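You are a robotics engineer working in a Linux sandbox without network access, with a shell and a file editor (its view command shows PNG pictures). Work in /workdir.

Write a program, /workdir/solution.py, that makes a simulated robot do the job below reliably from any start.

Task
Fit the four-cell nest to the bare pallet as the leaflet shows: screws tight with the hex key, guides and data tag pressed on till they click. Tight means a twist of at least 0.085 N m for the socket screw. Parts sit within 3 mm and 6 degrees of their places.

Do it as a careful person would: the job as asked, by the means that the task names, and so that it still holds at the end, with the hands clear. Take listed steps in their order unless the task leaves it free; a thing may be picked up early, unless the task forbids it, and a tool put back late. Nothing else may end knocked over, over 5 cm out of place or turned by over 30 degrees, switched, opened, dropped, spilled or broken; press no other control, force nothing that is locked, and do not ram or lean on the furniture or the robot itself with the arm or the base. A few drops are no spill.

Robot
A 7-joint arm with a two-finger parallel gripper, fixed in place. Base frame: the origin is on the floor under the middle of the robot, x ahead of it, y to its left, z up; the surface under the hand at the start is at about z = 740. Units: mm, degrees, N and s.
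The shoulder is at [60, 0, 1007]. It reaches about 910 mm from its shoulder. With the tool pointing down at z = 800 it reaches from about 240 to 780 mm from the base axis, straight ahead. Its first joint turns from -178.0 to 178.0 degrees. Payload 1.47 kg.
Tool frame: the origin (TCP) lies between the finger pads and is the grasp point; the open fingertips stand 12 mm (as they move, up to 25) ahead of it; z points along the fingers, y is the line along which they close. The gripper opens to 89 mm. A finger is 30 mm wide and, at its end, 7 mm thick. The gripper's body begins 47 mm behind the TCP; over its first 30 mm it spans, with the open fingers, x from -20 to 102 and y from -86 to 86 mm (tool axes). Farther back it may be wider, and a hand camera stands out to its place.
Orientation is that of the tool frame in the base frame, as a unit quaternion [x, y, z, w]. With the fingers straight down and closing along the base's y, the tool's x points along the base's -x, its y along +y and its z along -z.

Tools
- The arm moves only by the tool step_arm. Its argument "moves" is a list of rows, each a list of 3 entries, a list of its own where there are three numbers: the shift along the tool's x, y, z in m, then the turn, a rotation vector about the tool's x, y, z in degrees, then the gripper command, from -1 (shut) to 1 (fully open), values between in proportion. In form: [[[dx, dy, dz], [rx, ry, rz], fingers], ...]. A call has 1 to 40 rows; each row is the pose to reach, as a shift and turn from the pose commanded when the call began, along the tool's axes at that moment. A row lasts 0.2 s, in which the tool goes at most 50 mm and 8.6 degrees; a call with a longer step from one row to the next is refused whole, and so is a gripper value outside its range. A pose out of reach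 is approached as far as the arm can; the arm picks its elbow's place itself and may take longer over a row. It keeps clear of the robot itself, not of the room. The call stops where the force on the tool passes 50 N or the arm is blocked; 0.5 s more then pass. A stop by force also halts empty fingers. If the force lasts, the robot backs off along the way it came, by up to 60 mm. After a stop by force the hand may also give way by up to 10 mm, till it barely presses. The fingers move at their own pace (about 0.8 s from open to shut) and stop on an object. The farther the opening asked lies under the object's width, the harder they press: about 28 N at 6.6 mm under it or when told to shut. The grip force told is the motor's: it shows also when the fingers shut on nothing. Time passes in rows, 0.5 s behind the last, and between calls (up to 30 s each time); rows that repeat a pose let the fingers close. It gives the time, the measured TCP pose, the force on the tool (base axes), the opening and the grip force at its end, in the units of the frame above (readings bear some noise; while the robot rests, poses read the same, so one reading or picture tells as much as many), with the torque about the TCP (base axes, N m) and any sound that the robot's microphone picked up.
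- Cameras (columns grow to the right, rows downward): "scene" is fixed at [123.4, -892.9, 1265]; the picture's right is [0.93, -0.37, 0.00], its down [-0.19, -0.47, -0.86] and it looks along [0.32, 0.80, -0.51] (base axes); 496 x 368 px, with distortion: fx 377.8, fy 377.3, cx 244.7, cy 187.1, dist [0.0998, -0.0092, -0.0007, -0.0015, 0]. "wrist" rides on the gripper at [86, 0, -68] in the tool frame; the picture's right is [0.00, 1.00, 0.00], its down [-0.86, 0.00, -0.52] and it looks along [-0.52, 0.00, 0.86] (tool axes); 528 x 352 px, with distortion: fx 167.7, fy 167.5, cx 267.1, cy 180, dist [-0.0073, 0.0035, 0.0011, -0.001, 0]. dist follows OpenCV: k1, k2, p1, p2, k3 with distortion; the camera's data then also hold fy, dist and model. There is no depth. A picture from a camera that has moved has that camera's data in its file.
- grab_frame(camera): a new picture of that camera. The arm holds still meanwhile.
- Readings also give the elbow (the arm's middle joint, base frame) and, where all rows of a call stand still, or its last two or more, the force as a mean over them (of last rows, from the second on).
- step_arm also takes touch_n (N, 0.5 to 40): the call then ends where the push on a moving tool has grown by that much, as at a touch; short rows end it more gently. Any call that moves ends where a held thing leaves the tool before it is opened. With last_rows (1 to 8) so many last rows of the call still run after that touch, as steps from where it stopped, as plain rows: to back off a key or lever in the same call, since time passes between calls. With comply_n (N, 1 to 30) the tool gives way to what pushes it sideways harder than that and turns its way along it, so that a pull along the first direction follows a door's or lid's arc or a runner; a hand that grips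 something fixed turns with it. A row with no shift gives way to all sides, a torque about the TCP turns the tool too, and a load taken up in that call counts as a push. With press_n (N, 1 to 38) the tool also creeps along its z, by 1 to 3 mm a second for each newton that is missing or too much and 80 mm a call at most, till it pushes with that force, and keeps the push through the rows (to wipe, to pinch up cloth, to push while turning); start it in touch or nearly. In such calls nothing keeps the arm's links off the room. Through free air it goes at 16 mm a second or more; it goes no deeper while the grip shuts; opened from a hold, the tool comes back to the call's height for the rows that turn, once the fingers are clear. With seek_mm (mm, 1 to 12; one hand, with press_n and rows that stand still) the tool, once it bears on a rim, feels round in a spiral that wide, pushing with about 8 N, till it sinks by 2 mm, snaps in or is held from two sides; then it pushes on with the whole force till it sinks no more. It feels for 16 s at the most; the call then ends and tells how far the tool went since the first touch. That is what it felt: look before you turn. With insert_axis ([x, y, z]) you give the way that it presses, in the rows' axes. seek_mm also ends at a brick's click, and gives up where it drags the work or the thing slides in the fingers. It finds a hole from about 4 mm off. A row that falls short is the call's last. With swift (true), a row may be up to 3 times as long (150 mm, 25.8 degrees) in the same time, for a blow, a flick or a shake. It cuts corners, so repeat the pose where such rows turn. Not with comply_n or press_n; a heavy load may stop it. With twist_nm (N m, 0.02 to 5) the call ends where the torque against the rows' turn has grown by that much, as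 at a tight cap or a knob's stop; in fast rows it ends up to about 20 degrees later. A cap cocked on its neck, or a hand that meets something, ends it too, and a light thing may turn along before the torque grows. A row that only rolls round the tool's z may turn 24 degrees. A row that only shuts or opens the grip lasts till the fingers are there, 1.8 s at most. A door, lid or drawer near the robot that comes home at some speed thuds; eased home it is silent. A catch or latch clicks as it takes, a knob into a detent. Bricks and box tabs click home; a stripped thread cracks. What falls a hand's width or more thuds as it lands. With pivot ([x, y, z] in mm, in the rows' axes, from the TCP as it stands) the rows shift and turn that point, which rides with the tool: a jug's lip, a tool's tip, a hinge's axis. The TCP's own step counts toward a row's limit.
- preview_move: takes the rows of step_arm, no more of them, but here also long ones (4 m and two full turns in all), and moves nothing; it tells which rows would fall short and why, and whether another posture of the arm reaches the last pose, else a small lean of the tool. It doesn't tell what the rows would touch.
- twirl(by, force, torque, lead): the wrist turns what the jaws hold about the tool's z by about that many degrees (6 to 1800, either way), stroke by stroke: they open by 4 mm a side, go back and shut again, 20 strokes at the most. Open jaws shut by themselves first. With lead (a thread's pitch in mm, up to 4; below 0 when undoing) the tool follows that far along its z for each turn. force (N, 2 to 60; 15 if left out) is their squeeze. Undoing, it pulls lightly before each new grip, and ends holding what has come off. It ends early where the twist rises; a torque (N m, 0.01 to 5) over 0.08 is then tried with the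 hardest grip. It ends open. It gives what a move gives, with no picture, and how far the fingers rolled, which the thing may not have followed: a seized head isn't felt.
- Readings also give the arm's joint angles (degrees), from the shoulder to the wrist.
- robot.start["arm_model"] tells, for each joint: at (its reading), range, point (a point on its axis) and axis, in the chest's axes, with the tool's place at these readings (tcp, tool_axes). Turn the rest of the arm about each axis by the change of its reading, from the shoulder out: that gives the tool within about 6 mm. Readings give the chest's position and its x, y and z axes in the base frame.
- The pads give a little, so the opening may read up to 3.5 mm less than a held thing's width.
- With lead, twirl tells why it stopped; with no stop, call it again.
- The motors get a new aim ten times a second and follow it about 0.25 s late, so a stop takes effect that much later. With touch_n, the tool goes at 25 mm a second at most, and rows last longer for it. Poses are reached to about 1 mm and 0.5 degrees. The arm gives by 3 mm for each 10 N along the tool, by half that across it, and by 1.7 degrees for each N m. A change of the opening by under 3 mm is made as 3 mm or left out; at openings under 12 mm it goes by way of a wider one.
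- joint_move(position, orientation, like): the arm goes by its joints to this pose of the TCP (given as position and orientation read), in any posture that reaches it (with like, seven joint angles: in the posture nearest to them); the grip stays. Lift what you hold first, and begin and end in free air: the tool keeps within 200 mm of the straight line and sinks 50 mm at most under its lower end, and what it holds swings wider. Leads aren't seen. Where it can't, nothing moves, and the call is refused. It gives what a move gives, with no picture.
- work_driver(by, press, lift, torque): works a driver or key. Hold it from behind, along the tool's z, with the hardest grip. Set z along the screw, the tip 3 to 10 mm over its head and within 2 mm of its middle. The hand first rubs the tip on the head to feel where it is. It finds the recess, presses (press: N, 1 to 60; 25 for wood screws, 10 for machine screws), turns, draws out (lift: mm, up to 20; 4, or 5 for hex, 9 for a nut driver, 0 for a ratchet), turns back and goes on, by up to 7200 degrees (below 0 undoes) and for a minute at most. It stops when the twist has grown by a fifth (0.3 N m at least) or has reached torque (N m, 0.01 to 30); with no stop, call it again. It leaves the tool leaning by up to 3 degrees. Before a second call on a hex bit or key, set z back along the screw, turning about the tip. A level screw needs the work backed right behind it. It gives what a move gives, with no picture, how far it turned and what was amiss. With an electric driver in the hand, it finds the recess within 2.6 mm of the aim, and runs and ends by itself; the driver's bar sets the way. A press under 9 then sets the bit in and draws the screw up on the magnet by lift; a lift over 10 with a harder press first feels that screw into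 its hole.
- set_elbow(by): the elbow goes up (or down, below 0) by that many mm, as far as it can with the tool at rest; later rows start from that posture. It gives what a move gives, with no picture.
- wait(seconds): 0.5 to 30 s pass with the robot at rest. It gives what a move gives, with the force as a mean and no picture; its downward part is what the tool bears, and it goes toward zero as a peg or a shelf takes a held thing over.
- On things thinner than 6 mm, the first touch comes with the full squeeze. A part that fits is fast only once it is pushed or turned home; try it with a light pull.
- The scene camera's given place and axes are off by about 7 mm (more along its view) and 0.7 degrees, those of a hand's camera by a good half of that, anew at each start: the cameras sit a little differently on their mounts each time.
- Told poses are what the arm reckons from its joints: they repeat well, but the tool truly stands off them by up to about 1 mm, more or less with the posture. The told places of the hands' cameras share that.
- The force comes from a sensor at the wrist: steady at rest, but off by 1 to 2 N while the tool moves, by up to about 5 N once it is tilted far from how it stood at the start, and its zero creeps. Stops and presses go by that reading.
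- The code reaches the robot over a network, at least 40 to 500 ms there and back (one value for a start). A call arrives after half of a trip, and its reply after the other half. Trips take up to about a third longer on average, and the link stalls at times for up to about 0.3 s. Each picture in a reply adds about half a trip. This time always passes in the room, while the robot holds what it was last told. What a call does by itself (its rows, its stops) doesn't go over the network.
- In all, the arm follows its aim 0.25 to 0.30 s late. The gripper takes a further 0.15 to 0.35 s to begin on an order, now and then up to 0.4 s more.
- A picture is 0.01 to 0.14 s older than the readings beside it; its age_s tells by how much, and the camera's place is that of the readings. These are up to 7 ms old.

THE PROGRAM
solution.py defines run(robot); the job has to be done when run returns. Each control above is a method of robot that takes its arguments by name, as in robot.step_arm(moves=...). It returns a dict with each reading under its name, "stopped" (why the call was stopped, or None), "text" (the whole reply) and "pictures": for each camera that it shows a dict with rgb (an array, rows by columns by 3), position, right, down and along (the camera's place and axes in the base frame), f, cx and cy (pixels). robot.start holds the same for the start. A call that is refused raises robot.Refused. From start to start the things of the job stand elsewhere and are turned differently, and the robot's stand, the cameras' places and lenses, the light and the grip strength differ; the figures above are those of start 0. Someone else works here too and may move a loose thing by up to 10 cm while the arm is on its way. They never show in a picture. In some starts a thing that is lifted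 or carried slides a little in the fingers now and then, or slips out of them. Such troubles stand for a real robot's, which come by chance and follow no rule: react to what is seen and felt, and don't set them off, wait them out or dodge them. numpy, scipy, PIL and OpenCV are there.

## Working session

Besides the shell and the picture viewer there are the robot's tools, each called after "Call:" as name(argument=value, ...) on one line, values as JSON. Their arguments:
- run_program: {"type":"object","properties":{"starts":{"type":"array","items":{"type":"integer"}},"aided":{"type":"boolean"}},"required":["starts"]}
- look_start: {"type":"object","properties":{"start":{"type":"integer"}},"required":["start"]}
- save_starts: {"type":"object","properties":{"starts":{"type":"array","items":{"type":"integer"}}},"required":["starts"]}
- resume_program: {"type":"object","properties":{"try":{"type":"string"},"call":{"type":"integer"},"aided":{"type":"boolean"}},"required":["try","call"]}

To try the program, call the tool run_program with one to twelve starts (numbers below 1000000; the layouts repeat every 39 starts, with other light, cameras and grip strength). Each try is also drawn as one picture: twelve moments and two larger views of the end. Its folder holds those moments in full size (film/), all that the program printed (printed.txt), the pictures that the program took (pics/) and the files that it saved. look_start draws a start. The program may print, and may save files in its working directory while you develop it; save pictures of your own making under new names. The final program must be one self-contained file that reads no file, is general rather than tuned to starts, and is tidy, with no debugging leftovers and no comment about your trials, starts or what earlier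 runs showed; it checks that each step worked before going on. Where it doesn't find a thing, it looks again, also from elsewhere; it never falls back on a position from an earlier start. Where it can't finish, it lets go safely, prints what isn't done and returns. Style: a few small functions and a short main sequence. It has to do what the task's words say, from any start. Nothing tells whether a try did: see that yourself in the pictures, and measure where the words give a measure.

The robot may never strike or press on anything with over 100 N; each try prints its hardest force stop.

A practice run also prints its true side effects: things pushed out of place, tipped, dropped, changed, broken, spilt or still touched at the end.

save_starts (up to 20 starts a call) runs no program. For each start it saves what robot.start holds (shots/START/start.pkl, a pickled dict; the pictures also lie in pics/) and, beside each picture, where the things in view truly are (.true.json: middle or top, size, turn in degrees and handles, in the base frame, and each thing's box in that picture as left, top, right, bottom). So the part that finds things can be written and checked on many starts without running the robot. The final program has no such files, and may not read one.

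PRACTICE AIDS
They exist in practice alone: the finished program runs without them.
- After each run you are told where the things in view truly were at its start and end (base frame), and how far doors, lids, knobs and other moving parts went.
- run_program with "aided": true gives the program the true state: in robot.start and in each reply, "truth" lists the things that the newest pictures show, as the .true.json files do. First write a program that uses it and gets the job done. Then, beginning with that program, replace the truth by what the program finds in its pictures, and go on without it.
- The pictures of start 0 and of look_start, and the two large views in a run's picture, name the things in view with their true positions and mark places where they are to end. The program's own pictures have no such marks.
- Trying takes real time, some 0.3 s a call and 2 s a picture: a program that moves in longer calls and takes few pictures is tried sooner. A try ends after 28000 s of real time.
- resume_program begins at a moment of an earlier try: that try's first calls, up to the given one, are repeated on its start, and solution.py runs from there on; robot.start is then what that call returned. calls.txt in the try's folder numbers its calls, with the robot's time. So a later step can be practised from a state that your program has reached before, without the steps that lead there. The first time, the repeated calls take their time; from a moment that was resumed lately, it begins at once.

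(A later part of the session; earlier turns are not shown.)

Call:
run_program(starts=[1000,1001,1002,1003,1004,1005,1006,1007,1008,1009,1010,1011])

```text
start 1000: the program ran to its end; ended at 1285 s after 704 calls; force stops 0; side effects: none; picture: runs/047_start1000/film.png
truly, at the start (base frame, mm): nest rail middle [457.0, 269.0, 751.0], turned 5.0 degrees; stop post middle [629.0, -219.0, 756.0], turned -13.0 degrees; stop post middle [245.0, -194.0, 756.0], turned 84.0 degrees; nest rail middle [480.0, 406.0, 751.0], turned -19.0 degrees; stop post middle [253.0, -343.0, 756.0], turned -52.0 degrees; stop post middle [496.0, -257.0, 760.0], turned -15.0 degrees; coding peg middle [660.0, -285.0, 759.0], turned 167.0 degrees; side guide middle [264.0, 270.0, 749.0], turned 92.0 degrees; socket screw middle [377.0, -499.0, 744.0], turned -62.0 degrees; socket screw middle [267.0, -393.0, 744.0], turned 160.0 degrees; side guide middle [260.0, -100.0, 749.0], turned 136.0 degrees; socket screw middle [300.0, -459.0, 744.0], turned -159.0 degrees; socket screw middle [595.0, -48.0, 744.0], turned -42.0 degrees; data tag middle [248.0, 101.0, 748.0], turned 173.0 degrees; hex key middle [472.0, -385.0, 796.0], turned 0.0 degrees; bare pallet middle [442.0, 5.0, 761.0], turned -90.0 degrees
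truly, at the end (base frame, mm): nest rail middle [397.0, 5.0, 781.0], turned -90.0 degrees; stop post middle [488.0, -66.0, 796.0], turned -41.0 degrees; stop post middle [398.0, 76.0, 796.0], turned 73.0 degrees; nest rail middle [487.0, 5.0, 781.0], turned -90.0 degrees; stop post middle [488.0, 76.0, 796.0], turned -50.0 degrees; stop post middle [397.0, -66.0, 796.0], turned -66.0 degrees; coding peg middle [402.0, -175.0, 777.0], turned -122.0 degrees; side guide middle [529.0, 5.0, 790.0], turned -90.0 degrees; side guide middle [356.0, 5.0, 790.0], turned 90.0 degrees; data tag middle [442.0, 185.0, 778.0], turned -126.0 degrees; hex key middle [473.0, -385.0, 796.0], turned 0.0 degrees; bare pallet middle [442.0, 5.0, 761.0], turned -90.0 degrees; prismatic cell middle [482.0, -708.0, 793.0], turned -90.0 degrees; leaflet middle [758.0, -18.0, 873.0], turned -89.0 degrees
the nest is fitted

start 1001: the program ran to its end; ended at 1735 s after 962 calls; force stops 0; side effects: none; picture: runs/047_start1001/film.png
truly, at the start (base frame, mm): nest rail middle [450.0, 499.0, 751.0], turned 179.0 degrees; stop post middle [314.0, -185.0, 756.0], turned -116.0 degrees; stop post middle [611.0, -258.0, 756.0], turned -137.0 degrees; nest rail middle [414.0, 382.0, 751.0], turned 177.0 degrees; stop post middle [665.0, -136.0, 756.0], turned -6.0 degrees; stop post middle [354.0, -239.0, 756.0], turned 146.0 degrees; coding peg middle [303.0, -265.0, 759.0], turned 120.0 degrees; side guide middle [331.0, 118.0, 749.0], turned 99.0 degrees; socket screw middle [347.0, -320.0, 744.0], turned 121.0 degrees; socket screw middle [438.0, -212.0, 748.0], turned -7.0 degrees; side guide middle [258.0, 50.0, 749.0], turned 79.0 degrees; socket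 screw middle [560.0, -363.0, 748.0], turned 7.0 degrees; data tag middle [293.0, 275.0, 748.0], turned 130.0 degrees; bare pallet middle [492.0, 55.0, 761.0], turned -90.0 degrees
truly, at the end (base frame, mm): nest rail middle [537.0, 55.0, 781.0], turned 90.0 degrees; stop post middle [447.0, -16.0, 796.0], turned -151.0 degrees; stop post middle [537.0, -16.0, 796.0], turned -83.0 degrees; nest rail middle [447.0, 55.0, 781.0], turned 90.0 degrees; stop post middle [538.0, 126.0, 796.0], turned 52.0 degrees; stop post middle [447.0, 126.0, 796.0], turned 179.0 degrees; coding peg middle [452.0, -125.0, 777.0], turned 118.0 degrees; side guide middle [406.0, 55.0, 790.0], turned -90.0 degrees; socket screw middle [447.0, -53.0, 781.0], turned 104.0 degrees; side guide middle [579.0, 55.0, 790.0], turned 90.0 degrees; socket screw middle [537.0, -53.0, 781.0], turned -147.0 degrees; data tag middle [492.0, 235.0, 778.0], turned 131.0 degrees; hex key middle [523.0, -334.0, 796.0], turned 0.0 degrees; prismatic cell middle [532.0, -658.0, 793.0], turned -90.0 degrees; bridge busbar middle [407.0, -665.0, 750.0], turned -94.0 degrees; prismatic cell middle [532.0, -716.0, 793.0], turned -90.0 degrees
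trying again: it slipped out of the fingers
trying again: the rail is not properly between the fingers
trying again: the key has shifted in the fingers
trying again: it slipped out of the fingers
trying again: it slipped out of the fingers
trying again: it slipped out of the fingers
the nest is fitted

start 1002: the program ran to its end; ended at 1616 s after 845 calls; force stops 0; side effects: none; picture: runs/047_start1002/film.png
truly, at the start (base frame, mm): nest rail middle [700.0, -69.0, 751.0], turned -47.0 degrees; stop post middle [191.0, -357.0, 756.0], turned -1.0 degrees; stop post middle [240.0, -593.0, 756.0], turned 123.0 degrees; nest rail middle [606.0, -145.0, 751.0], turned 132.0 degrees; stop post middle [197.0, -559.0, 760.0], turned -36.0 degrees; stop post middle [57.0, -446.0, 756.0], turned -65.0 degrees; coding peg middle [74.0, -487.0, 759.0], turned -66.0 degrees; side guide middle [320.0, -175.0, 749.0], turned 43.0 degrees; socket screw middle [144.0, -398.0, 744.0], turned 124.0 degrees; socket screw middle [99.0, -704.0, 746.0], turned -139.0 degrees; side guide middle [389.0, -120.0, 749.0], turned -62.0 degrees; socket screw middle [77.0, -372.0, 744.0], turned 105.0 degrees; socket screw middle [120.0, -769.0, 744.0], turned -125.0 degrees; data tag middle [235.0, -302.0, 748.0], turned -101.0 degrees; hex key middle [132.0, -677.0, 796.0], turned -45.0 degrees
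truly, at the end (base frame, mm): nest rail middle [418.0, -412.0, 781.0], turned -135.0 degrees; stop post middle [469.0, -361.0, 796.0], turned 55.0 degrees; stop post middle [305.0, -398.0, 796.0], turned 170.0 degrees; nest rail middle [355.0, -348.0, 781.0], turned 45.0 degrees; stop post middle [405.0, -298.0, 796.0], turned 25.0 degrees; stop post middle [368.0, -462.0, 796.0], turned -5.0 degrees; coding peg middle [231.0, -479.0, 777.0], turned -35.0 degrees; side guide middle [448.0, -441.0, 790.0], turned 45.0 degrees; socket screw middle [279.0, -424.0, 781.0], turned 30.0 degrees; side guide middle [326.0, -319.0, 790.0], turned -135.0 degrees; socket screw middle [342.0, -488.0, 781.0], turned -53.0 degrees; data tag middle [514.0, -253.0, 778.0], turned -112.0 degrees; hex key middle [132.0, -675.0, 796.0], turned -45.0 degrees; prismatic cell middle [-89.0, -912.0, 793.0], turned -135.0 degrees; bridge busbar middle [-183.0, -829.0, 750.0], turned -139.0 degrees; bare pallet middle [387.0, -380.0, 761.0], turned -135.0 degrees
trying again: the side guide seems to have moved
the nest is fitted

start 1003: the program ran to its end; ended at 1891 s after 916 calls; force stops 0; side effects: none; picture: runs/047_start1003/film.png
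truly, at the start (base frame, mm): nest rail middle [509.0, 421.0, 751.0], turned 1.0 degrees; stop post middle [393.0, -68.0, 756.0], turned 34.0 degrees; stop post middle [749.0, -137.0, 756.0], turned -32.0 degrees; nest rail middle [553.0, 498.0, 751.0], turned -166.0 degrees; stop post middle [432.0, -96.0, 756.0], turned 122.0 degrees; stop post middle [723.0, -248.0, 756.0], turned -95.0 degrees; coding peg middle [675.0, -359.0, 750.0], turned 178.0 degrees; side guide middle [427.0, -260.0, 749.0], turned 94.0 degrees; socket screw middle [412.0, 57.0, 744.0], turned 168.0 degrees; socket screw middle [408.0, -179.0, 744.0], turned -114.0 degrees; side guide middle [409.0, 244.0, 749.0], turned 86.0 degrees; socket screw middle [387.0, -328.0, 744.0], turned 131.0 degrees; socket screw middle [767.0, -171.0, 744.0], turned -108.0 degrees; data tag middle [423.0, 360.0, 748.0], turned 26.0 degrees; bare pallet middle [592.0, 105.0, 761.0], turned -90.0 degrees
truly, at the end (base frame, mm): nest rail middle [637.0, 106.0, 781.0], turned -90.0 degrees; stop post middle [547.0, 35.0, 796.0], turned -64.0 degrees; nest rail middle [547.0, 106.0, 781.0], turned 90.0 degrees; stop post middle [547.0, 177.0, 796.0], turned -23.0 degrees; coding peg middle [552.0, -75.0, 777.0], turned 149.0 degrees; socket screw middle [547.0, -3.0, 781.0], turned 1.0 degrees; side guide middle [506.0, 105.0, 790.0], turned 90.0 degrees; data tag middle [592.0, 285.0, 778.0], turned -4.0 degrees; hex key middle [623.0, -285.0, 796.0], turned 0.0 degrees; prismatic cell middle [632.0, -608.0, 793.0], turned -90.0 degrees; bridge busbar middle [507.0, -615.0, 750.0], turned -94.0 degrees; prismatic cell middle [632.0, -666.0, 793.0], turned -90.0 degrees; prismatic cell middle [632.0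, -724.0, 793.0], turned -90.0 degrees
trying again: the rail seems to have moved
trying again: the key has shifted in the fingers
trying again: the key has shifted in the fingers
trying again: the key has shifted in the fingers
the nest is fitted

start 1004: the program ran to its end; ended at 2795 s after 1154 calls; force stops 0; side effects: none; picture: runs/047_start1004/film.png
truly, at the start (base frame, mm): nest rail middle [549.0, 182.0, 751.0], turned 3.0 degrees; stop post middle [679.0, -376.0, 756.0], turned 23.0 degrees; stop post middle [619.0, -357.0, 756.0], turned 41.0 degrees; nest rail middle [438.0, 295.0, 751.0], turned 150.0 degrees; stop post middle [436.0, -556.0, 748.0], turned -151.0 degrees; stop post middle [431.0, -345.0, 756.0], turned -10.0 degrees; coding peg middle [705.0, -462.0, 759.0], turned 86.0 degrees; side guide middle [305.0, -369.0, 749.0], turned 61.0 degrees; socket screw middle [423.0, -456.0, 748.0], turned -124.0 degrees; socket screw middle [261.0, -280.0, 744.0], turned -133.0 degrees; side guide middle [339.0, -471.0, 749.0], turned 34.0 degrees; socket screw middle [289.0, -130.0, 744.0], turned 177.0 degrees; socket screw middle [319.0, -291.0, 744.0], turned 102.0 degrees; data tag middle [327.0, -244.0, 748.0], turned 158.0 degrees; bare pallet middle [492.0, -95.0, 761.0], turned -90.0 degrees; hex key middle [522.0, -485.0, 796.0], turned 0.0 degrees
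truly, at the end (base frame, mm): nest rail middle [447.0, -95.0, 781.0], turned -90.0 degrees; stop post middle [448.0, -166.0, 796.0], turned -70.0 degrees; stop post middle [537.0, -24.0, 796.0], turned 112.0 degrees; nest rail middle [537.0, -95.0, 781.0], turned 90.0 degrees; stop post middle [448.0, -24.0, 796.0], turned 64.0 degrees; coding peg middle [453.0, -275.0, 777.0], turned 54.0 degrees; side guide middle [579.0, -95.0, 790.0], turned -90.0 degrees; side guide middle [406.0, -95.0, 790.0], turned -90.0 degrees; data tag middle [492.0, 85.0, 778.0], turned 160.0 degrees; hex key middle [522.0, -484.0, 796.0], turned 0.0 degrees; bare pallet middle [492.0, -95.0, 761.0], turned -90.0 degrees; prismatic cell middle [532.0, -808.0, 793.0], turned -90.0 degrees
trying again: the screw is not properly between the fingers
trying again: something is in the way of the fingers
trying again: something is in the way of the fingers
the nest is fitted

start 1005: the program ran to its end; ended at 1750 s after 1010 calls; force stops 0; side effects: none; picture: runs/047_start1005/film.png
truly, at the start (base frame, mm): nest rail middle [489.0, 232.0, 751.0], turned -7.0 degrees; stop post middle [432.0, -558.0, 756.0], turned -11.0 degrees; stop post middle [254.0, -385.0, 756.0], turned -149.0 degrees; nest rail middle [472.0, 310.0, 751.0], turned -176.0 degrees; stop post middle [256.0, -217.0, 756.0], turned 87.0 degrees; stop post middle [606.0, -29.0, 756.0], turned -69.0 degrees; coding peg middle [334.0, -440.0, 763.0], turned 109.0 degrees; side guide middle [255.0, -100.0, 749.0], turned 78.0 degrees; socket screw middle [337.0, -302.0, 746.0], turned 66.0 degrees; socket screw middle [254.0, 25.0, 744.0], turned 139.0 degrees; side guide middle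 [256.0, -318.0, 749.0], turned -82.0 degrees; socket screw middle [530.0, -424.0, 746.0], turned 38.0 degrees; socket screw middle [529.0, -297.0, 744.0], turned 101.0 degrees; data tag middle [261.0, 185.0, 748.0], turned 54.0 degrees; bare pallet middle [442.0, -45.0, 761.0], turned -90.0 degrees
truly, at the end (base frame, mm): nest rail middle [487.0, -45.0, 781.0], turned -90.0 degrees; stop post middle [397.0, -116.0, 796.0], turned 97.0 degrees; nest rail middle [397.0, -45.0, 781.0], turned 91.0 degrees; stop post middle [397.0, 26.0, 796.0], turned 105.0 degrees; stop post middle [488.0, -116.0, 796.0], turned -65.0 degrees; coding peg middle [402.0, -225.0, 777.0], turned 152.0 degrees; side guide middle [356.0, -45.0, 790.0], turned 90.0 degrees; side guide middle [529.0, -45.0, 790.0], turned -90.0 degrees; socket screw middle [487.0, -153.0, 781.0], turned 3.0 degrees; data tag middle [442.0, 135.0, 778.0], turned 46.0 degrees; hex key middle [473.0, -435.0, 796.0], turned 0.0 degrees; bare pallet middle [442.0, -45.0, 761.0], turned -90.0 degrees; prismatic cell middle [482.0, -758.0, 793.0], turned -90.0 degrees; bridge busbar middle [357.0, -765.0, 750.0], turned -94.0 degrees
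trying again: the camera could not be calibrated
trying again: the key has shifted in the fingers
trying again: the key has shifted in the fingers
trying again: the key has shifted in the fingers
trying again: the key has shifted in the fingers
trying again: the key has shifted in the fingers
trying again: it slipped out of the fingers
the nest is fitted

start 1006: the program ran to its end; ended at 1437 s after 823 calls; force stops 0; side effects: none; picture: runs/047_start1006/film.png
truly, at the start (base frame, mm): nest rail middle [171.0, 566.0, 751.0], turned 50.0 degrees; stop post middle [613.0, 103.0, 760.0], turned 165.0 degrees; stop post middle [509.0, -21.0, 756.0], turned -109.0 degrees; nest rail middle [79.0, 689.0, 751.0], turned -173.0 degrees; stop post middle [753.0, 95.0, 756.0], turned -129.0 degrees; stop post middle [704.0, 117.0, 760.0], turned 131.0 degrees; coding peg middle [500.0, 55.0, 759.0], turned -151.0 degrees; side guide middle [231.0, 285.0, 749.0], turned 16.0 degrees; socket screw middle [546.0, 190.0, 746.0], turned 142.0 degrees; socket screw middle [442.0, 86.0, 744.0], turned -69.0 degrees; side guide middle [364.0, 153.0, 749.0], turned -42.0 degrees; socket screw middle [455.0, 27.0, 744.0], turned -34.0 degrees; socket screw middle [401.0, 62.0, 744.0], turned -121.0 degrees; data tag middle [149.0, 376.0, 748.0], turned 106.0 degrees; bare pallet middle [380.0, 387.0, 761.0], turned -45.0 degrees
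truly, at the end (base frame, mm): nest rail middle [412.0, 419.0, 781.0], turned -45.0 degrees; stop post middle [362.0, 469.0, 796.0], turned 178.0 degrees; stop post middle [462.0, 368.0, 796.0], turned -21.0 degrees; nest rail middle [348.0, 355.0, 781.0], turned 135.0 degrees; stop post middle [298.0, 406.0, 796.0], turned -39.0 degrees; stop post middle [399.0, 305.0, 796.0], turned 136.0 degrees; coding peg middle [479.0, 231.0, 777.0], turned -108.0 degrees; side guide middle [319.0, 326.0, 790.0], turned -45.0 degrees; socket screw middle [424.0, 279.0, 781.0], turned 100.0 degrees; side guide middle [441.0, 448.0, 790.0], turned -45.0 degrees; socket screw middle [488.0, 342.0, 781.0], turned 93.0 degrees; data tag middle [253.0, 514.0, 778.0], turned 133.0 degrees; hex key middle [676.0, 131.0, 796.0], turned 43.0 degrees; prismatic cell middle [912.0, -89.0, 793.0], turned -45.0 degrees; bridge busbar middle [829.0, -182.0, 750.0], turned -49.0 degrees; prismatic cell middle [953.0, -130.0, 793.0], turned -45.0 degrees
trying again: there is no room for the hand
trying again: there is no room for the hand
trying again: the stop post seems to have moved
the nest is fitted

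start 1007: the program ran to its end; ended at 1498 s after 719 calls; force stops 0; side effects: none; picture: runs/047_start1007/film.png
truly, at the start (base frame, mm): nest rail middle [490.0, 548.0, 751.0], turned 179.0 degrees; stop post middle [320.0, 148.0, 756.0], turned 9.0 degrees; stop post middle [414.0, -322.0, 760.0], turned -110.0 degrees; nest rail middle [477.0, 424.0, 751.0], turned 9.0 degrees; stop post middle [345.0, -154.0, 756.0], turned -107.0 degrees; stop post middle [651.0, -55.0, 756.0], turned -40.0 degrees; coding peg middle [284.0, -91.0, 759.0], turned -56.0 degrees; side guide middle [296.0, -173.0, 749.0], turned -59.0 degrees; socket screw middle [484.0, -385.0, 744.0], turned -144.0 degrees; socket screw middle [398.0, -394.0, 744.0], turned -121.0 degrees; side guide middle [314.0, -14.0, 749.0], turned 68.0 degrees; socket screw middle [291.0, -303.0, 744.0], turned 179.0 degrees; socket screw middle [343.0, -238.0, 744.0], turned -121.0 degrees; data tag middle [288.0, 313.0, 748.0], turned -176.0 degrees; hex key middle [522.0, -285.0, 796.0], turned 0.0 degrees; bare pallet middle [492.0, 105.0, 761.0], turned -90.0 degrees
truly, at the end (base frame, mm): nest rail middle [447.0, 105.0, 781.0], turned 90.0 degrees; stop post middle [447.0, 176.0, 796.0], turned 40.0 degrees; stop post middle [537.0, 176.0, 796.0], turned -107.0 degrees; nest rail middle [537.0, 105.0, 781.0], turned -90.0 degrees; stop post middle [448.0, 34.0, 796.0], turned -117.0 degrees; stop post middle [538.0, 34.0, 796.0], turned -57.0 degrees; coding peg middle [452.0, -75.0, 777.0], turned -97.0 degrees; side guide middle [579.0, 105.0, 790.0], turned -90.0 degrees; side guide middle [406.0, 105.0, 790.0], turned 90.0 degrees; socket screw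 middle [447.0, -3.0, 781.0], turned 86.0 degrees; data tag middle [492.0, 285.0, 778.0], turned 141.0 degrees; hex key middle [522.0, -285.0, 796.0], turned 0.0 degrees; prismatic cell middle [532.0, -608.0, 793.0], turned -90.0 degrees
trying again: the data tag does not go in
the nest is fitted

start 1008: the program ran to its end; ended at 1442 s after 795 calls; force stops 0; side effects: none; picture: runs/047_start1008/film.png
truly, at the start (base frame, mm): nest rail middle [107.0, 586.0, 751.0], turned 53.0 degrees; stop post middle [436.0, 29.0, 756.0], turned -15.0 degrees; stop post middle [500.0, 49.0, 756.0], turned -173.0 degrees; nest rail middle [114.0, 742.0, 751.0], turned -127.0 degrees; stop post middle [379.0, 171.0, 756.0], turned 152.0 degrees; stop post middle [407.0, 149.0, 756.0], turned -127.0 degrees; coding peg middle [592.0, 144.0, 754.0], turned 140.0 degrees; side guide middle [378.0, 89.0, 749.0], turned -64.0 degrees; socket screw middle [332.0, 182.0, 744.0], turned -67.0 degrees; socket screw middle [257.0, 204.0, 744.0], turned -69.0 degrees; side guide middle [294.0, 243.0, 749.0], turned -33.0 degrees; socket screw middle [676.0, 388.0, 744.0], turned -133.0 degrees; socket screw middle [684.0, 295.0, 744.0], turned 17.0 degrees; data tag middle [168.0, 339.0, 748.0], turned -159.0 degrees; bare pallet middle [344.0, 422.0, 761.0], turned -45.0 degrees
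truly, at the end (base frame, mm): nest rail middle [376.0, 454.0, 781.0], turned -45.0 degrees; stop post middle [363.0, 341.0, 796.0], turned -4.0 degrees; stop post middle [426.0, 403.0, 796.0], turned -170.0 degrees; nest rail middle [312.0, 391.0, 781.0], turned 135.0 degrees; stop post middle [263.0, 441.0, 796.0], turned 149.0 degrees; stop post middle [326.0, 504.0, 796.0], turned -71.0 degrees; coding peg middle [444.0, 266.0, 777.0], turned -145.0 degrees; side guide middle [406.0, 483.0, 790.0], turned -45.0 degrees; socket screw middle [389.0, 314.0, 781.0], turned 147.0 degrees; side guide middle [283.0, 361.0, 790.0], turned 135.0 degrees; socket screw middle [453.0, 378.0, 781.0], turned 118.0 degrees; data tag middle [217.0, 549.0, 778.0], turned 152.0 degrees; hex key middle [641.0, 167.0, 796.0], turned 45.0 degrees; prismatic cell middle [877.0, -54.0, 793.0], turned -45.0 degrees; bridge busbar middle [793.0, -147.0, 750.0], turned -49.0 degrees; bare pallet middle [344.0, 422.0, 761.0], turned -45.0 degrees
the nest is fitted

start 1009: the program ran to its end; ended at 1775 s after 972 calls; force stops 0; side effects: none; picture: runs/047_start1009/film.png
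truly, at the start (base frame, mm): nest rail middle [299.0, 573.0, 751.0], turned 45.0 degrees; stop post middle [871.0, 250.0, 756.0], turned 1.0 degrees; stop post middle [366.0, 192.0, 756.0], turned 40.0 degrees; nest rail middle [236.0, 650.0, 751.0], turned 43.0 degrees; stop post middle [769.0, -11.0, 748.0], turned 47.0 degrees; stop post middle [724.0, -1.0, 760.0], turned 55.0 degrees; coding peg middle [584.0, 15.0, 759.0], turned -81.0 degrees; side guide middle [335.0, 244.0, 749.0], turned 79.0 degrees; socket screw middle [702.0, 339.0, 744.0], turned 67.0 degrees; socket screw middle [552.0, 70.0, 744.0], turned -74.0 degrees; side guide middle [468.0, 89.0, 749.0], turned -40.0 degrees; socket screw middle [785.0, 212.0, 744.0], turned -123.0 degrees; socket screw middle [432.0, 147.0, 744.0], turned -57.0 degrees; data tag middle [296.0, 316.0, 748.0], turned -38.0 degrees; hex key middle [783.0, 97.0, 796.0], turned 45.0 degrees; bare pallet middle [486.0, 351.0, 761.0], turned -45.0 degrees
truly, at the end (base frame, mm): nest rail middle [518.0, 384.0, 781.0], turned -45.0 degrees; stop post middle [468.0, 434.0, 796.0], turned 3.0 degrees; nest rail middle [454.0, 320.0, 781.0], turned -45.0 degrees; stop post middle [568.0, 333.0, 796.0], turned 67.0 degrees; coding peg middle [585.0, 196.0, 777.0], turned -71.0 degrees; side guide middle [425.0, 290.0, 790.0], turned 135.0 degrees; side guide middle [547.0, 413.0, 790.0], turned 135.0 degrees; hex key middle [782.0, 95.0, 796.0], turned 45.0 degrees; bare pallet middle [486.0, 352.0, 761.0], turned -45.0 degrees; leaflet middle [714.0, 548.0, 873.0], turned -34.0 degrees; prismatic cell middle [1018.0, -124.0, 793.0], turned -45.0 degrees
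trying again: it slipped out of the fingers
trying again: the key has shifted in the fingers
trying again: the key has shifted in the fingers
trying again: the key has shifted in the fingers
trying again: the side guide does not go in
the nest is fitted

start 1010: the program ran to its end; ended at 1458 s after 860 calls; force stops 0; side effects: none; picture: runs/047_start1010/film.png
truly, at the start (base frame, mm): nest rail middle [519.0, 336.0, 751.0], turned 167.0 degrees; stop post middle [726.0, -206.0, 756.0], turned 172.0 degrees; stop post middle [335.0, -325.0, 756.0], turned -60.0 degrees; nest rail middle [553.0, 476.0, 751.0], turned 145.0 degrees; stop post middle [745.0, -315.0, 756.0], turned 19.0 degrees; stop post middle [550.0, -372.0, 760.0], turned -59.0 degrees; coding peg middle [355.0, -246.0, 759.0], turned -118.0 degrees; side guide middle [299.0, 9.0, 749.0], turned 108.0 degrees; socket screw middle [537.0, -203.0, 746.0], turned -149.0 degrees; socket screw middle [301.0, -170.0, 744.0], turned -137.0 degrees; side guide middle [290.0, -239.0, 749.0], turned -56.0 degrees; socket screw middle [465.0, -202.0, 746.0], turned 135.0 degrees; socket screw middle [664.0, -2.0, 744.0], turned -16.0 degrees; data tag middle [288.0, -108.0, 748.0], turned -149.0 degrees; hex key middle [522.0, -335.0, 796.0], turned 0.0 degrees; bare pallet middle [492.0, 55.0, 761.0], turned -90.0 degrees
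truly, at the end (base frame, mm): nest rail middle [537.0, 55.0, 781.0], turned 90.0 degrees; stop post middle [447.0, -16.0, 796.0], turned -111.0 degrees; stop post middle [538.0, -15.0, 796.0], turned -46.0 degrees; nest rail middle [447.0, 55.0, 781.0], turned 90.0 degrees; stop post middle [448.0, 126.0, 796.0], turned 111.0 degrees; stop post middle [538.0, 126.0, 796.0], turned -47.0 degrees; coding peg middle [452.0, -125.0, 777.0], turned -113.0 degrees; side guide middle [406.0, 55.0, 790.0], turned 90.0 degrees; side guide middle [579.0, 55.0, 790.0], turned -90.0 degrees; socket screw middle [447.0, -53.0, 781.0], turned -141.0 degrees; data tag middle [492.0, 235.0, 778.0], turned -155.0 degrees; hex key middle [522.0, -334.0, 796.0], turned 0.0 degrees; bare pallet middle [492.0, 55.0, 761.0], turned -90.0 degrees; leaflet middle [806.0, 69.0, 873.0], turned -97.0 degrees; prismatic cell middle [532.0, -658.0, 793.0], turned -90.0 degrees
trying again: the key has shifted in the fingers
trying again: the key has shifted in the fingers
trying again: the side guide does not go in
the nest is fitted

start 1011: the program ran to its end; ended at 1535 s after 847 calls; force stops 0; side effects: none; picture: runs/047_start1011/film.png
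truly, at the start (base frame, mm): nest rail middle [209.0, 629.0, 751.0], turned 46.0 degrees; stop post middle [414.0, 129.0, 756.0], turned -106.0 degrees; stop post middle [453.0, 98.0, 756.0], turned -65.0 degrees; nest rail middle [21.0, 590.0, 751.0], turned -161.0 degrees; stop post middle [554.0, 41.0, 756.0], turned 122.0 degrees; stop post middle [663.0, 353.0, 756.0], turned -93.0 degrees; coding peg middle [627.0, 14.0, 759.0], turned -19.0 degrees; side guide middle [328.0, 120.0, 749.0], turned -48.0 degrees; socket screw middle [475.0, 13.0, 744.0], turned -148.0 degrees; socket screw middle [387.0, 67.0, 744.0], turned 146.0 degrees; side guide middle [321.0, 211.0, 749.0], turned 129.0 degrees; socket screw middle [493.0, 56.0, 744.0], turned -133.0 degrees; socket screw middle [565.0, -43.0, 744.0], turned 160.0 degrees; data tag middle [110.0, 509.0, 748.0], turned 50.0 degrees; hex key middle [677.0, 132.0, 796.0], turned 45.0 degrees; bare pallet middle [380.0, 387.0, 761.0], turned -45.0 degrees
truly, at the end (base frame, mm): nest rail middle [348.0, 355.0, 781.0], turned -45.0 degrees; stop post middle [399.0, 305.0, 796.0], turned -82.0 degrees; stop post middle [462.0, 369.0, 796.0], turned -63.0 degrees; nest rail middle [412.0, 419.0, 781.0], turned 135.0 degrees; stop post middle [361.0, 469.0, 796.0], turned -133.0 degrees; stop post middle [298.0, 405.0, 796.0], turned -17.0 degrees; coding peg middle [479.0, 231.0, 777.0], turned 13.0 degrees; side guide middle [441.0, 448.0, 790.0], turned 135.0 degrees; socket screw middle [335.0, 495.0, 781.0], turned -89.0 degrees; socket screw middle [424.0, 279.0, 781.0], turned 76.0 degrees; side guide middle [319.0, 326.0, 790.0], turned -45.0 degrees; socket screw middle [272.0, 431.0, 781.0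], turned -49.0 degrees; socket screw middle [488.0, 342.0, 781.0], turned -7.0 degrees; data tag middle [253.0, 514.0, 778.0], turned 22.0 degrees; hex key middle [675.0, 132.0, 796.0], turned 45.0 degrees; prismatic cell middle [912.0, -89.0, 793.0], turned -45.0 degrees
trying again: it slipped out of the fingers
trying again: the key has shifted in the fingers
trying again: the key has shifted in the fingers
trying again: it slipped out of the fingers
the nest is fitted
```

```bash
cd /workdir && ls runs/047_start1003 runs/047_start1003/film; ls runs/047_start1003/pics | tail -8; cat runs/047_start1003/pics/$(ls runs/047_start1003/pics | grep json | tail -1) | head -c 600; tail -12 runs/047_start1003/calls.txt
```

```text
runs/047_start1003:
calls.txt
film
film.png
pics
printed.txt
solution.py

runs/047_start1003/film:
00_0s.png
01_51s.png
02_108s.png
03_171s.png
04_279s.png
05_437s.png
06_681s.png
07_839s.png
08_1039s.png
09_1284s.png
10_1580s.png
11_1891s.png
976_wrist.json
976_wrist.png
977_wrist.json
977_wrist.png
980_wrist.json
980_wrist.png
982_wrist.json
982_wrist.png
{"position": [585.4, -347.9, 914.8], "right": [0.8668, -0.4986, 0.0031], "down": [-0.4946, -0.8607, -0.1204], "along": [0.0627, 0.1028, -0.9927], "f": 167.7, "cx": 267.1, "cy": 180.0, "fy": 167.5, "dist": [-0.0073, 0.0035, 0.0011, -0.001, 0], "model": "radial", "age_s": 0.049}905 1872.4 s step_arm
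906 1875.8 s step_arm
907 1877.2 s step_arm
908 1879.3 s step_arm
909 1879.7 s grab_frame
910 1880.2 s grab_frame
911 1884.1 s joint_move
912 1885.3 s joint_move
913 1885.7 s grab_frame
914 1888.6 s joint_move
915 1889.1 s grab_frame
916 1891.0 s step_arm
```

View /workdir/runs/047_start1004/film.png

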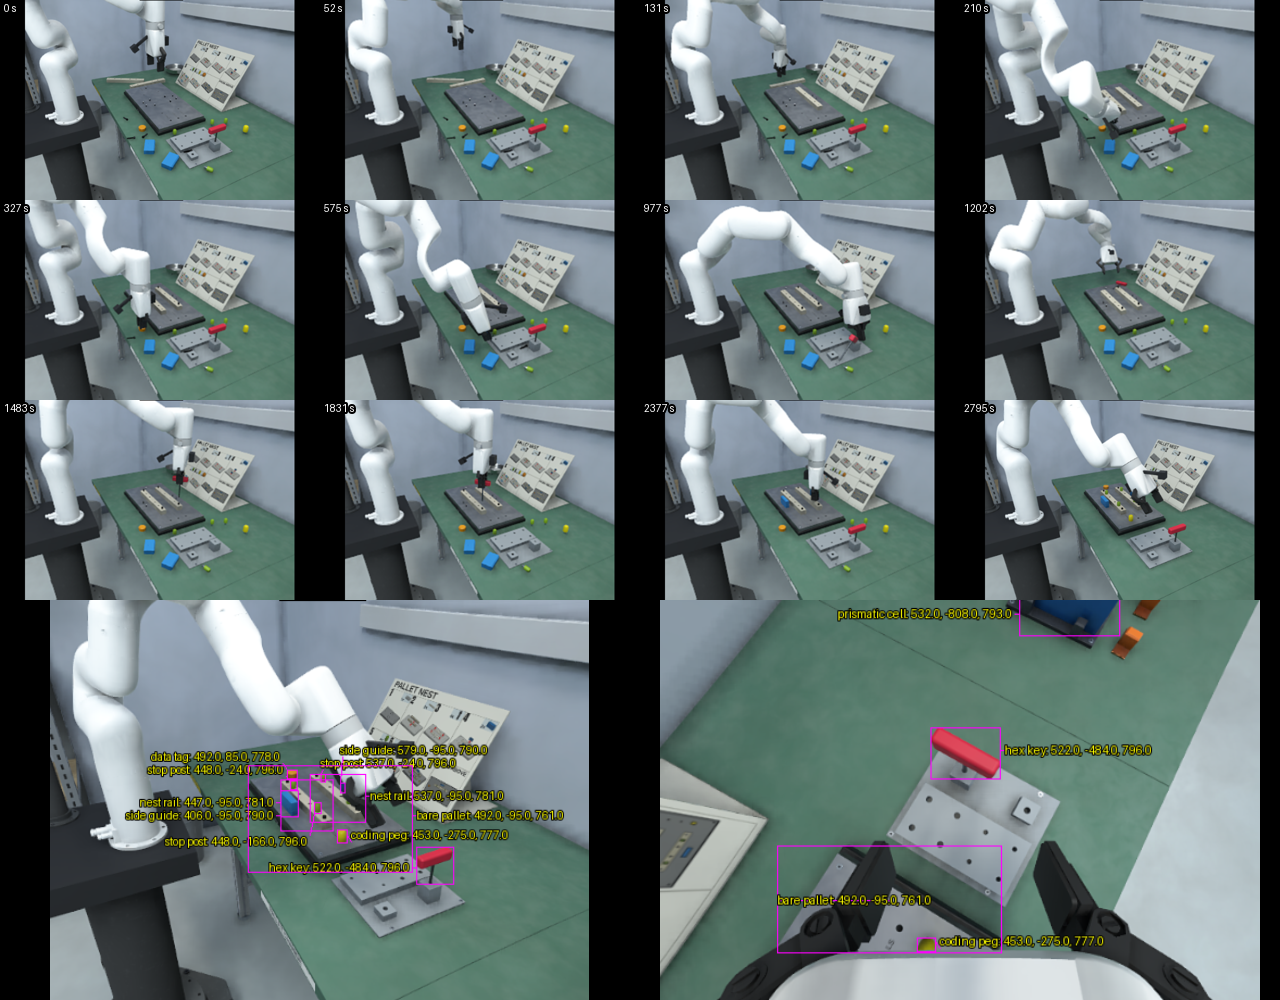

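```bash
cd /workdir && cmp solution.py final_a.py && wc -l solution.py && ls runs | tail -15 && ls runs/047_start1004 && ls runs/047_start1004/pics | tail -8 && tail -30 runs/047_start1004/printed.txt
```

```text
2347 solution.py
046_start207
046_start208
046_start209
047_start1000
047_start1001
047_start1002
047_start1003
047_start1004
047_start1005
047_start1006
047_start1007
047_start1008
047_start1009
047_start1010
047_start1011
calls.txt
film
film.png
pics
printed.txt
solution.py
983_wrist.json
983_wrist.png
985_wrist.json
985_wrist.png
987_wrist.json
987_wrist.png
990_wrist.json
990_wrist.png
trying again: the screw is not properly between the fingers
trying again: something is in the way of the fingers
trying again: something is in the way of the fingers
the nest is fitted
```

```bash
cd /workdir && ls src && sed -n 1,140p solution.py
```

```text
a_geometry.py
b_models.py
c_kinematics.py
d_camera.py
e_finding.py
f_arm.py
g_station.py
h_planning.py
i_stock.py
j_handling.py
k_job.py
z_main.py
"""Fit the four-cell nest to the bare pallet.

The hand camera is calibrated on the pallet's holes and finds the loose parts. Each part is
grasped so that one turn of the hand brings it to its place; where that is not possible it is
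first laid down in a better pose. Lengths are in mm, angles in degrees, poses are 4 x 4 matrices
in the robot's base frame.
"""
import contextlib
import itertools
from dataclasses import dataclass

import cv2
import numpy as np
from scipy.optimize import least_squares
from scipy.spatial.transform import Rotation

X, Y, Z = np.eye(3)


class Trouble(Exception):
    """A step did not work; it may be tried again."""


class Stuck(Exception):
    """A step cannot be done."""


# ---------------------------------------------------------------- geometry

def pose(place=(0, 0, 0), axes=None):
    T = np.eye(4)
    T[:3, 3] = place
    if axes is not None:
        T[:3, :3] = axes
    return T


def turn(rotvec):
    return pose(axes=Rotation.from_rotvec(rotvec, degrees=True).as_matrix())


def nudged(T, step):
    """T shifted by step[:3] and turned about its own origin by step[3:], in base axes."""
    return pose(T[:3, 3] + step[:3], turn(step[3:6])[:3, :3] @ T[:3, :3])


def raised(T, height):
    return pose((0, 0, height)) @ T


def set_upright(T, pivot):
    """T, which leans a little, turned about a point on its z axis so that this points up."""
    return nudged(T @ pose(pivot * Z), np.r_[0, 0, 0, np.degrees(np.cross(T[:3, 2], Z))]) @ pose(-pivot * Z)


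def backed(tool, length):
    """The tool pose moved as nearly upwards as the fingers can slide along what is between them."""
    across = tool[..., :3, 1]
    moved = tool.copy()
    moved[..., :3, 3] += length * unit(Z - across * across[..., 2:])
    return moved


def apply(T, points):
    return np.asarray(points, float) @ T[:3, :3].T + T[:3, 3]


def inverse(T):
    return np.linalg.inv(T)


def unit(v):
    return v / np.linalg.norm(v, axis=-1, keepdims=True)


def distance(a, b):
    return np.linalg.norm(np.subtract(a, b), axis=-1)


def heading(v):
    return np.degrees(np.arctan2(v[..., 1], v[..., 0]))


def angle_between(a, b):
    return np.degrees(np.arccos(np.clip(np.sum(a * b, axis=-1), -1, 1)))


def wrapped(angle):
    return (angle + 180) % 360 - 180


def rotation_between(A, B):
    """The rotation vector, in A's axes, that turns pose A's axes into pose B's."""
    return Rotation.from_matrix(A[:3, :3].T @ B[:3, :3]).as_rotvec(degrees=True)


def tool_axes(side, tilt=0.0):
    """Fingers down, the camera towards the heading `side`, leaning towards the camera by `tilt`."""
    return turn(Z * side) @ pose(axes=np.diag([1.0, -1.0, -1.0])) @ turn(-Y * tilt)


@dataclass
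class Boxes:
    """Oriented boxes: poses (..., n, 4, 4) and half sizes (n, 3)."""
    poses: np.ndarray
    halves: np.ndarray

    @staticmethod
    def of(*extents):
        """From (x0, x1, y0, y1, z0, z1) extents."""
        limits = np.array(extents, float).reshape(-1, 3, 2)
        poses = np.array([pose(middle) for middle in limits.mean(2)]).reshape(-1, 4, 4)
        return Boxes(poses, np.abs(limits[..., 1] - limits[..., 0]) / 2)

    def __add__(self, other):
        return Boxes(np.concatenate([self.poses, other.poses]), np.concatenate([self.halves, other.halves]))

    def at(self, T):
        return Boxes(T[..., None, :, :] @ self.poses, self.halves)

    def grown(self, by):
        return Boxes(self.poses, self.halves + by)

    def above(self, height):
        """Those of the boxes that stand higher."""
        higher = self.poses[:, 2, 3] + np.sum(np.abs(self.poses[:, 2, :3]) * self.halves, 1) > height
        return Boxes(self.poses[higher], self.halves[higher])

    def gap(self, fixed, enough=30.0):
        """Clearance to the fixed boxes, by separating axes, for each leading index of the poses."""
        lead, count = self.poses.shape[:-3], len(self.halves)
        if len(self.poses) > 150 and lead:
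            return np.concatenate([Boxes(self.poses[i:i + 150], self.halves).gap(fixed, enough)
                                   for i in range(0, len(self.poses), 150)])
        poses = self.poses.reshape(-1, 4, 4)
        halves = np.tile(self.halves, (len(poses) // count, 1))
        offsets = np.einsum('abj,bjk->abk', poses[:, None, :3, 3] - fixed.poses[:, :3, 3], fixed.poses[:, :3, :3])
        outside = np.linalg.norm(np.maximum(np.abs(offsets) - fixed.halves, 0), axis=2)
        a, b = np.nonzero(outside - np.linalg.norm(halves, axis=1)[:, None] < enough)
        R = fixed.poses[b, :3, :3].transpose(0, 2, 1) @ poses[a, :3, :3]
```

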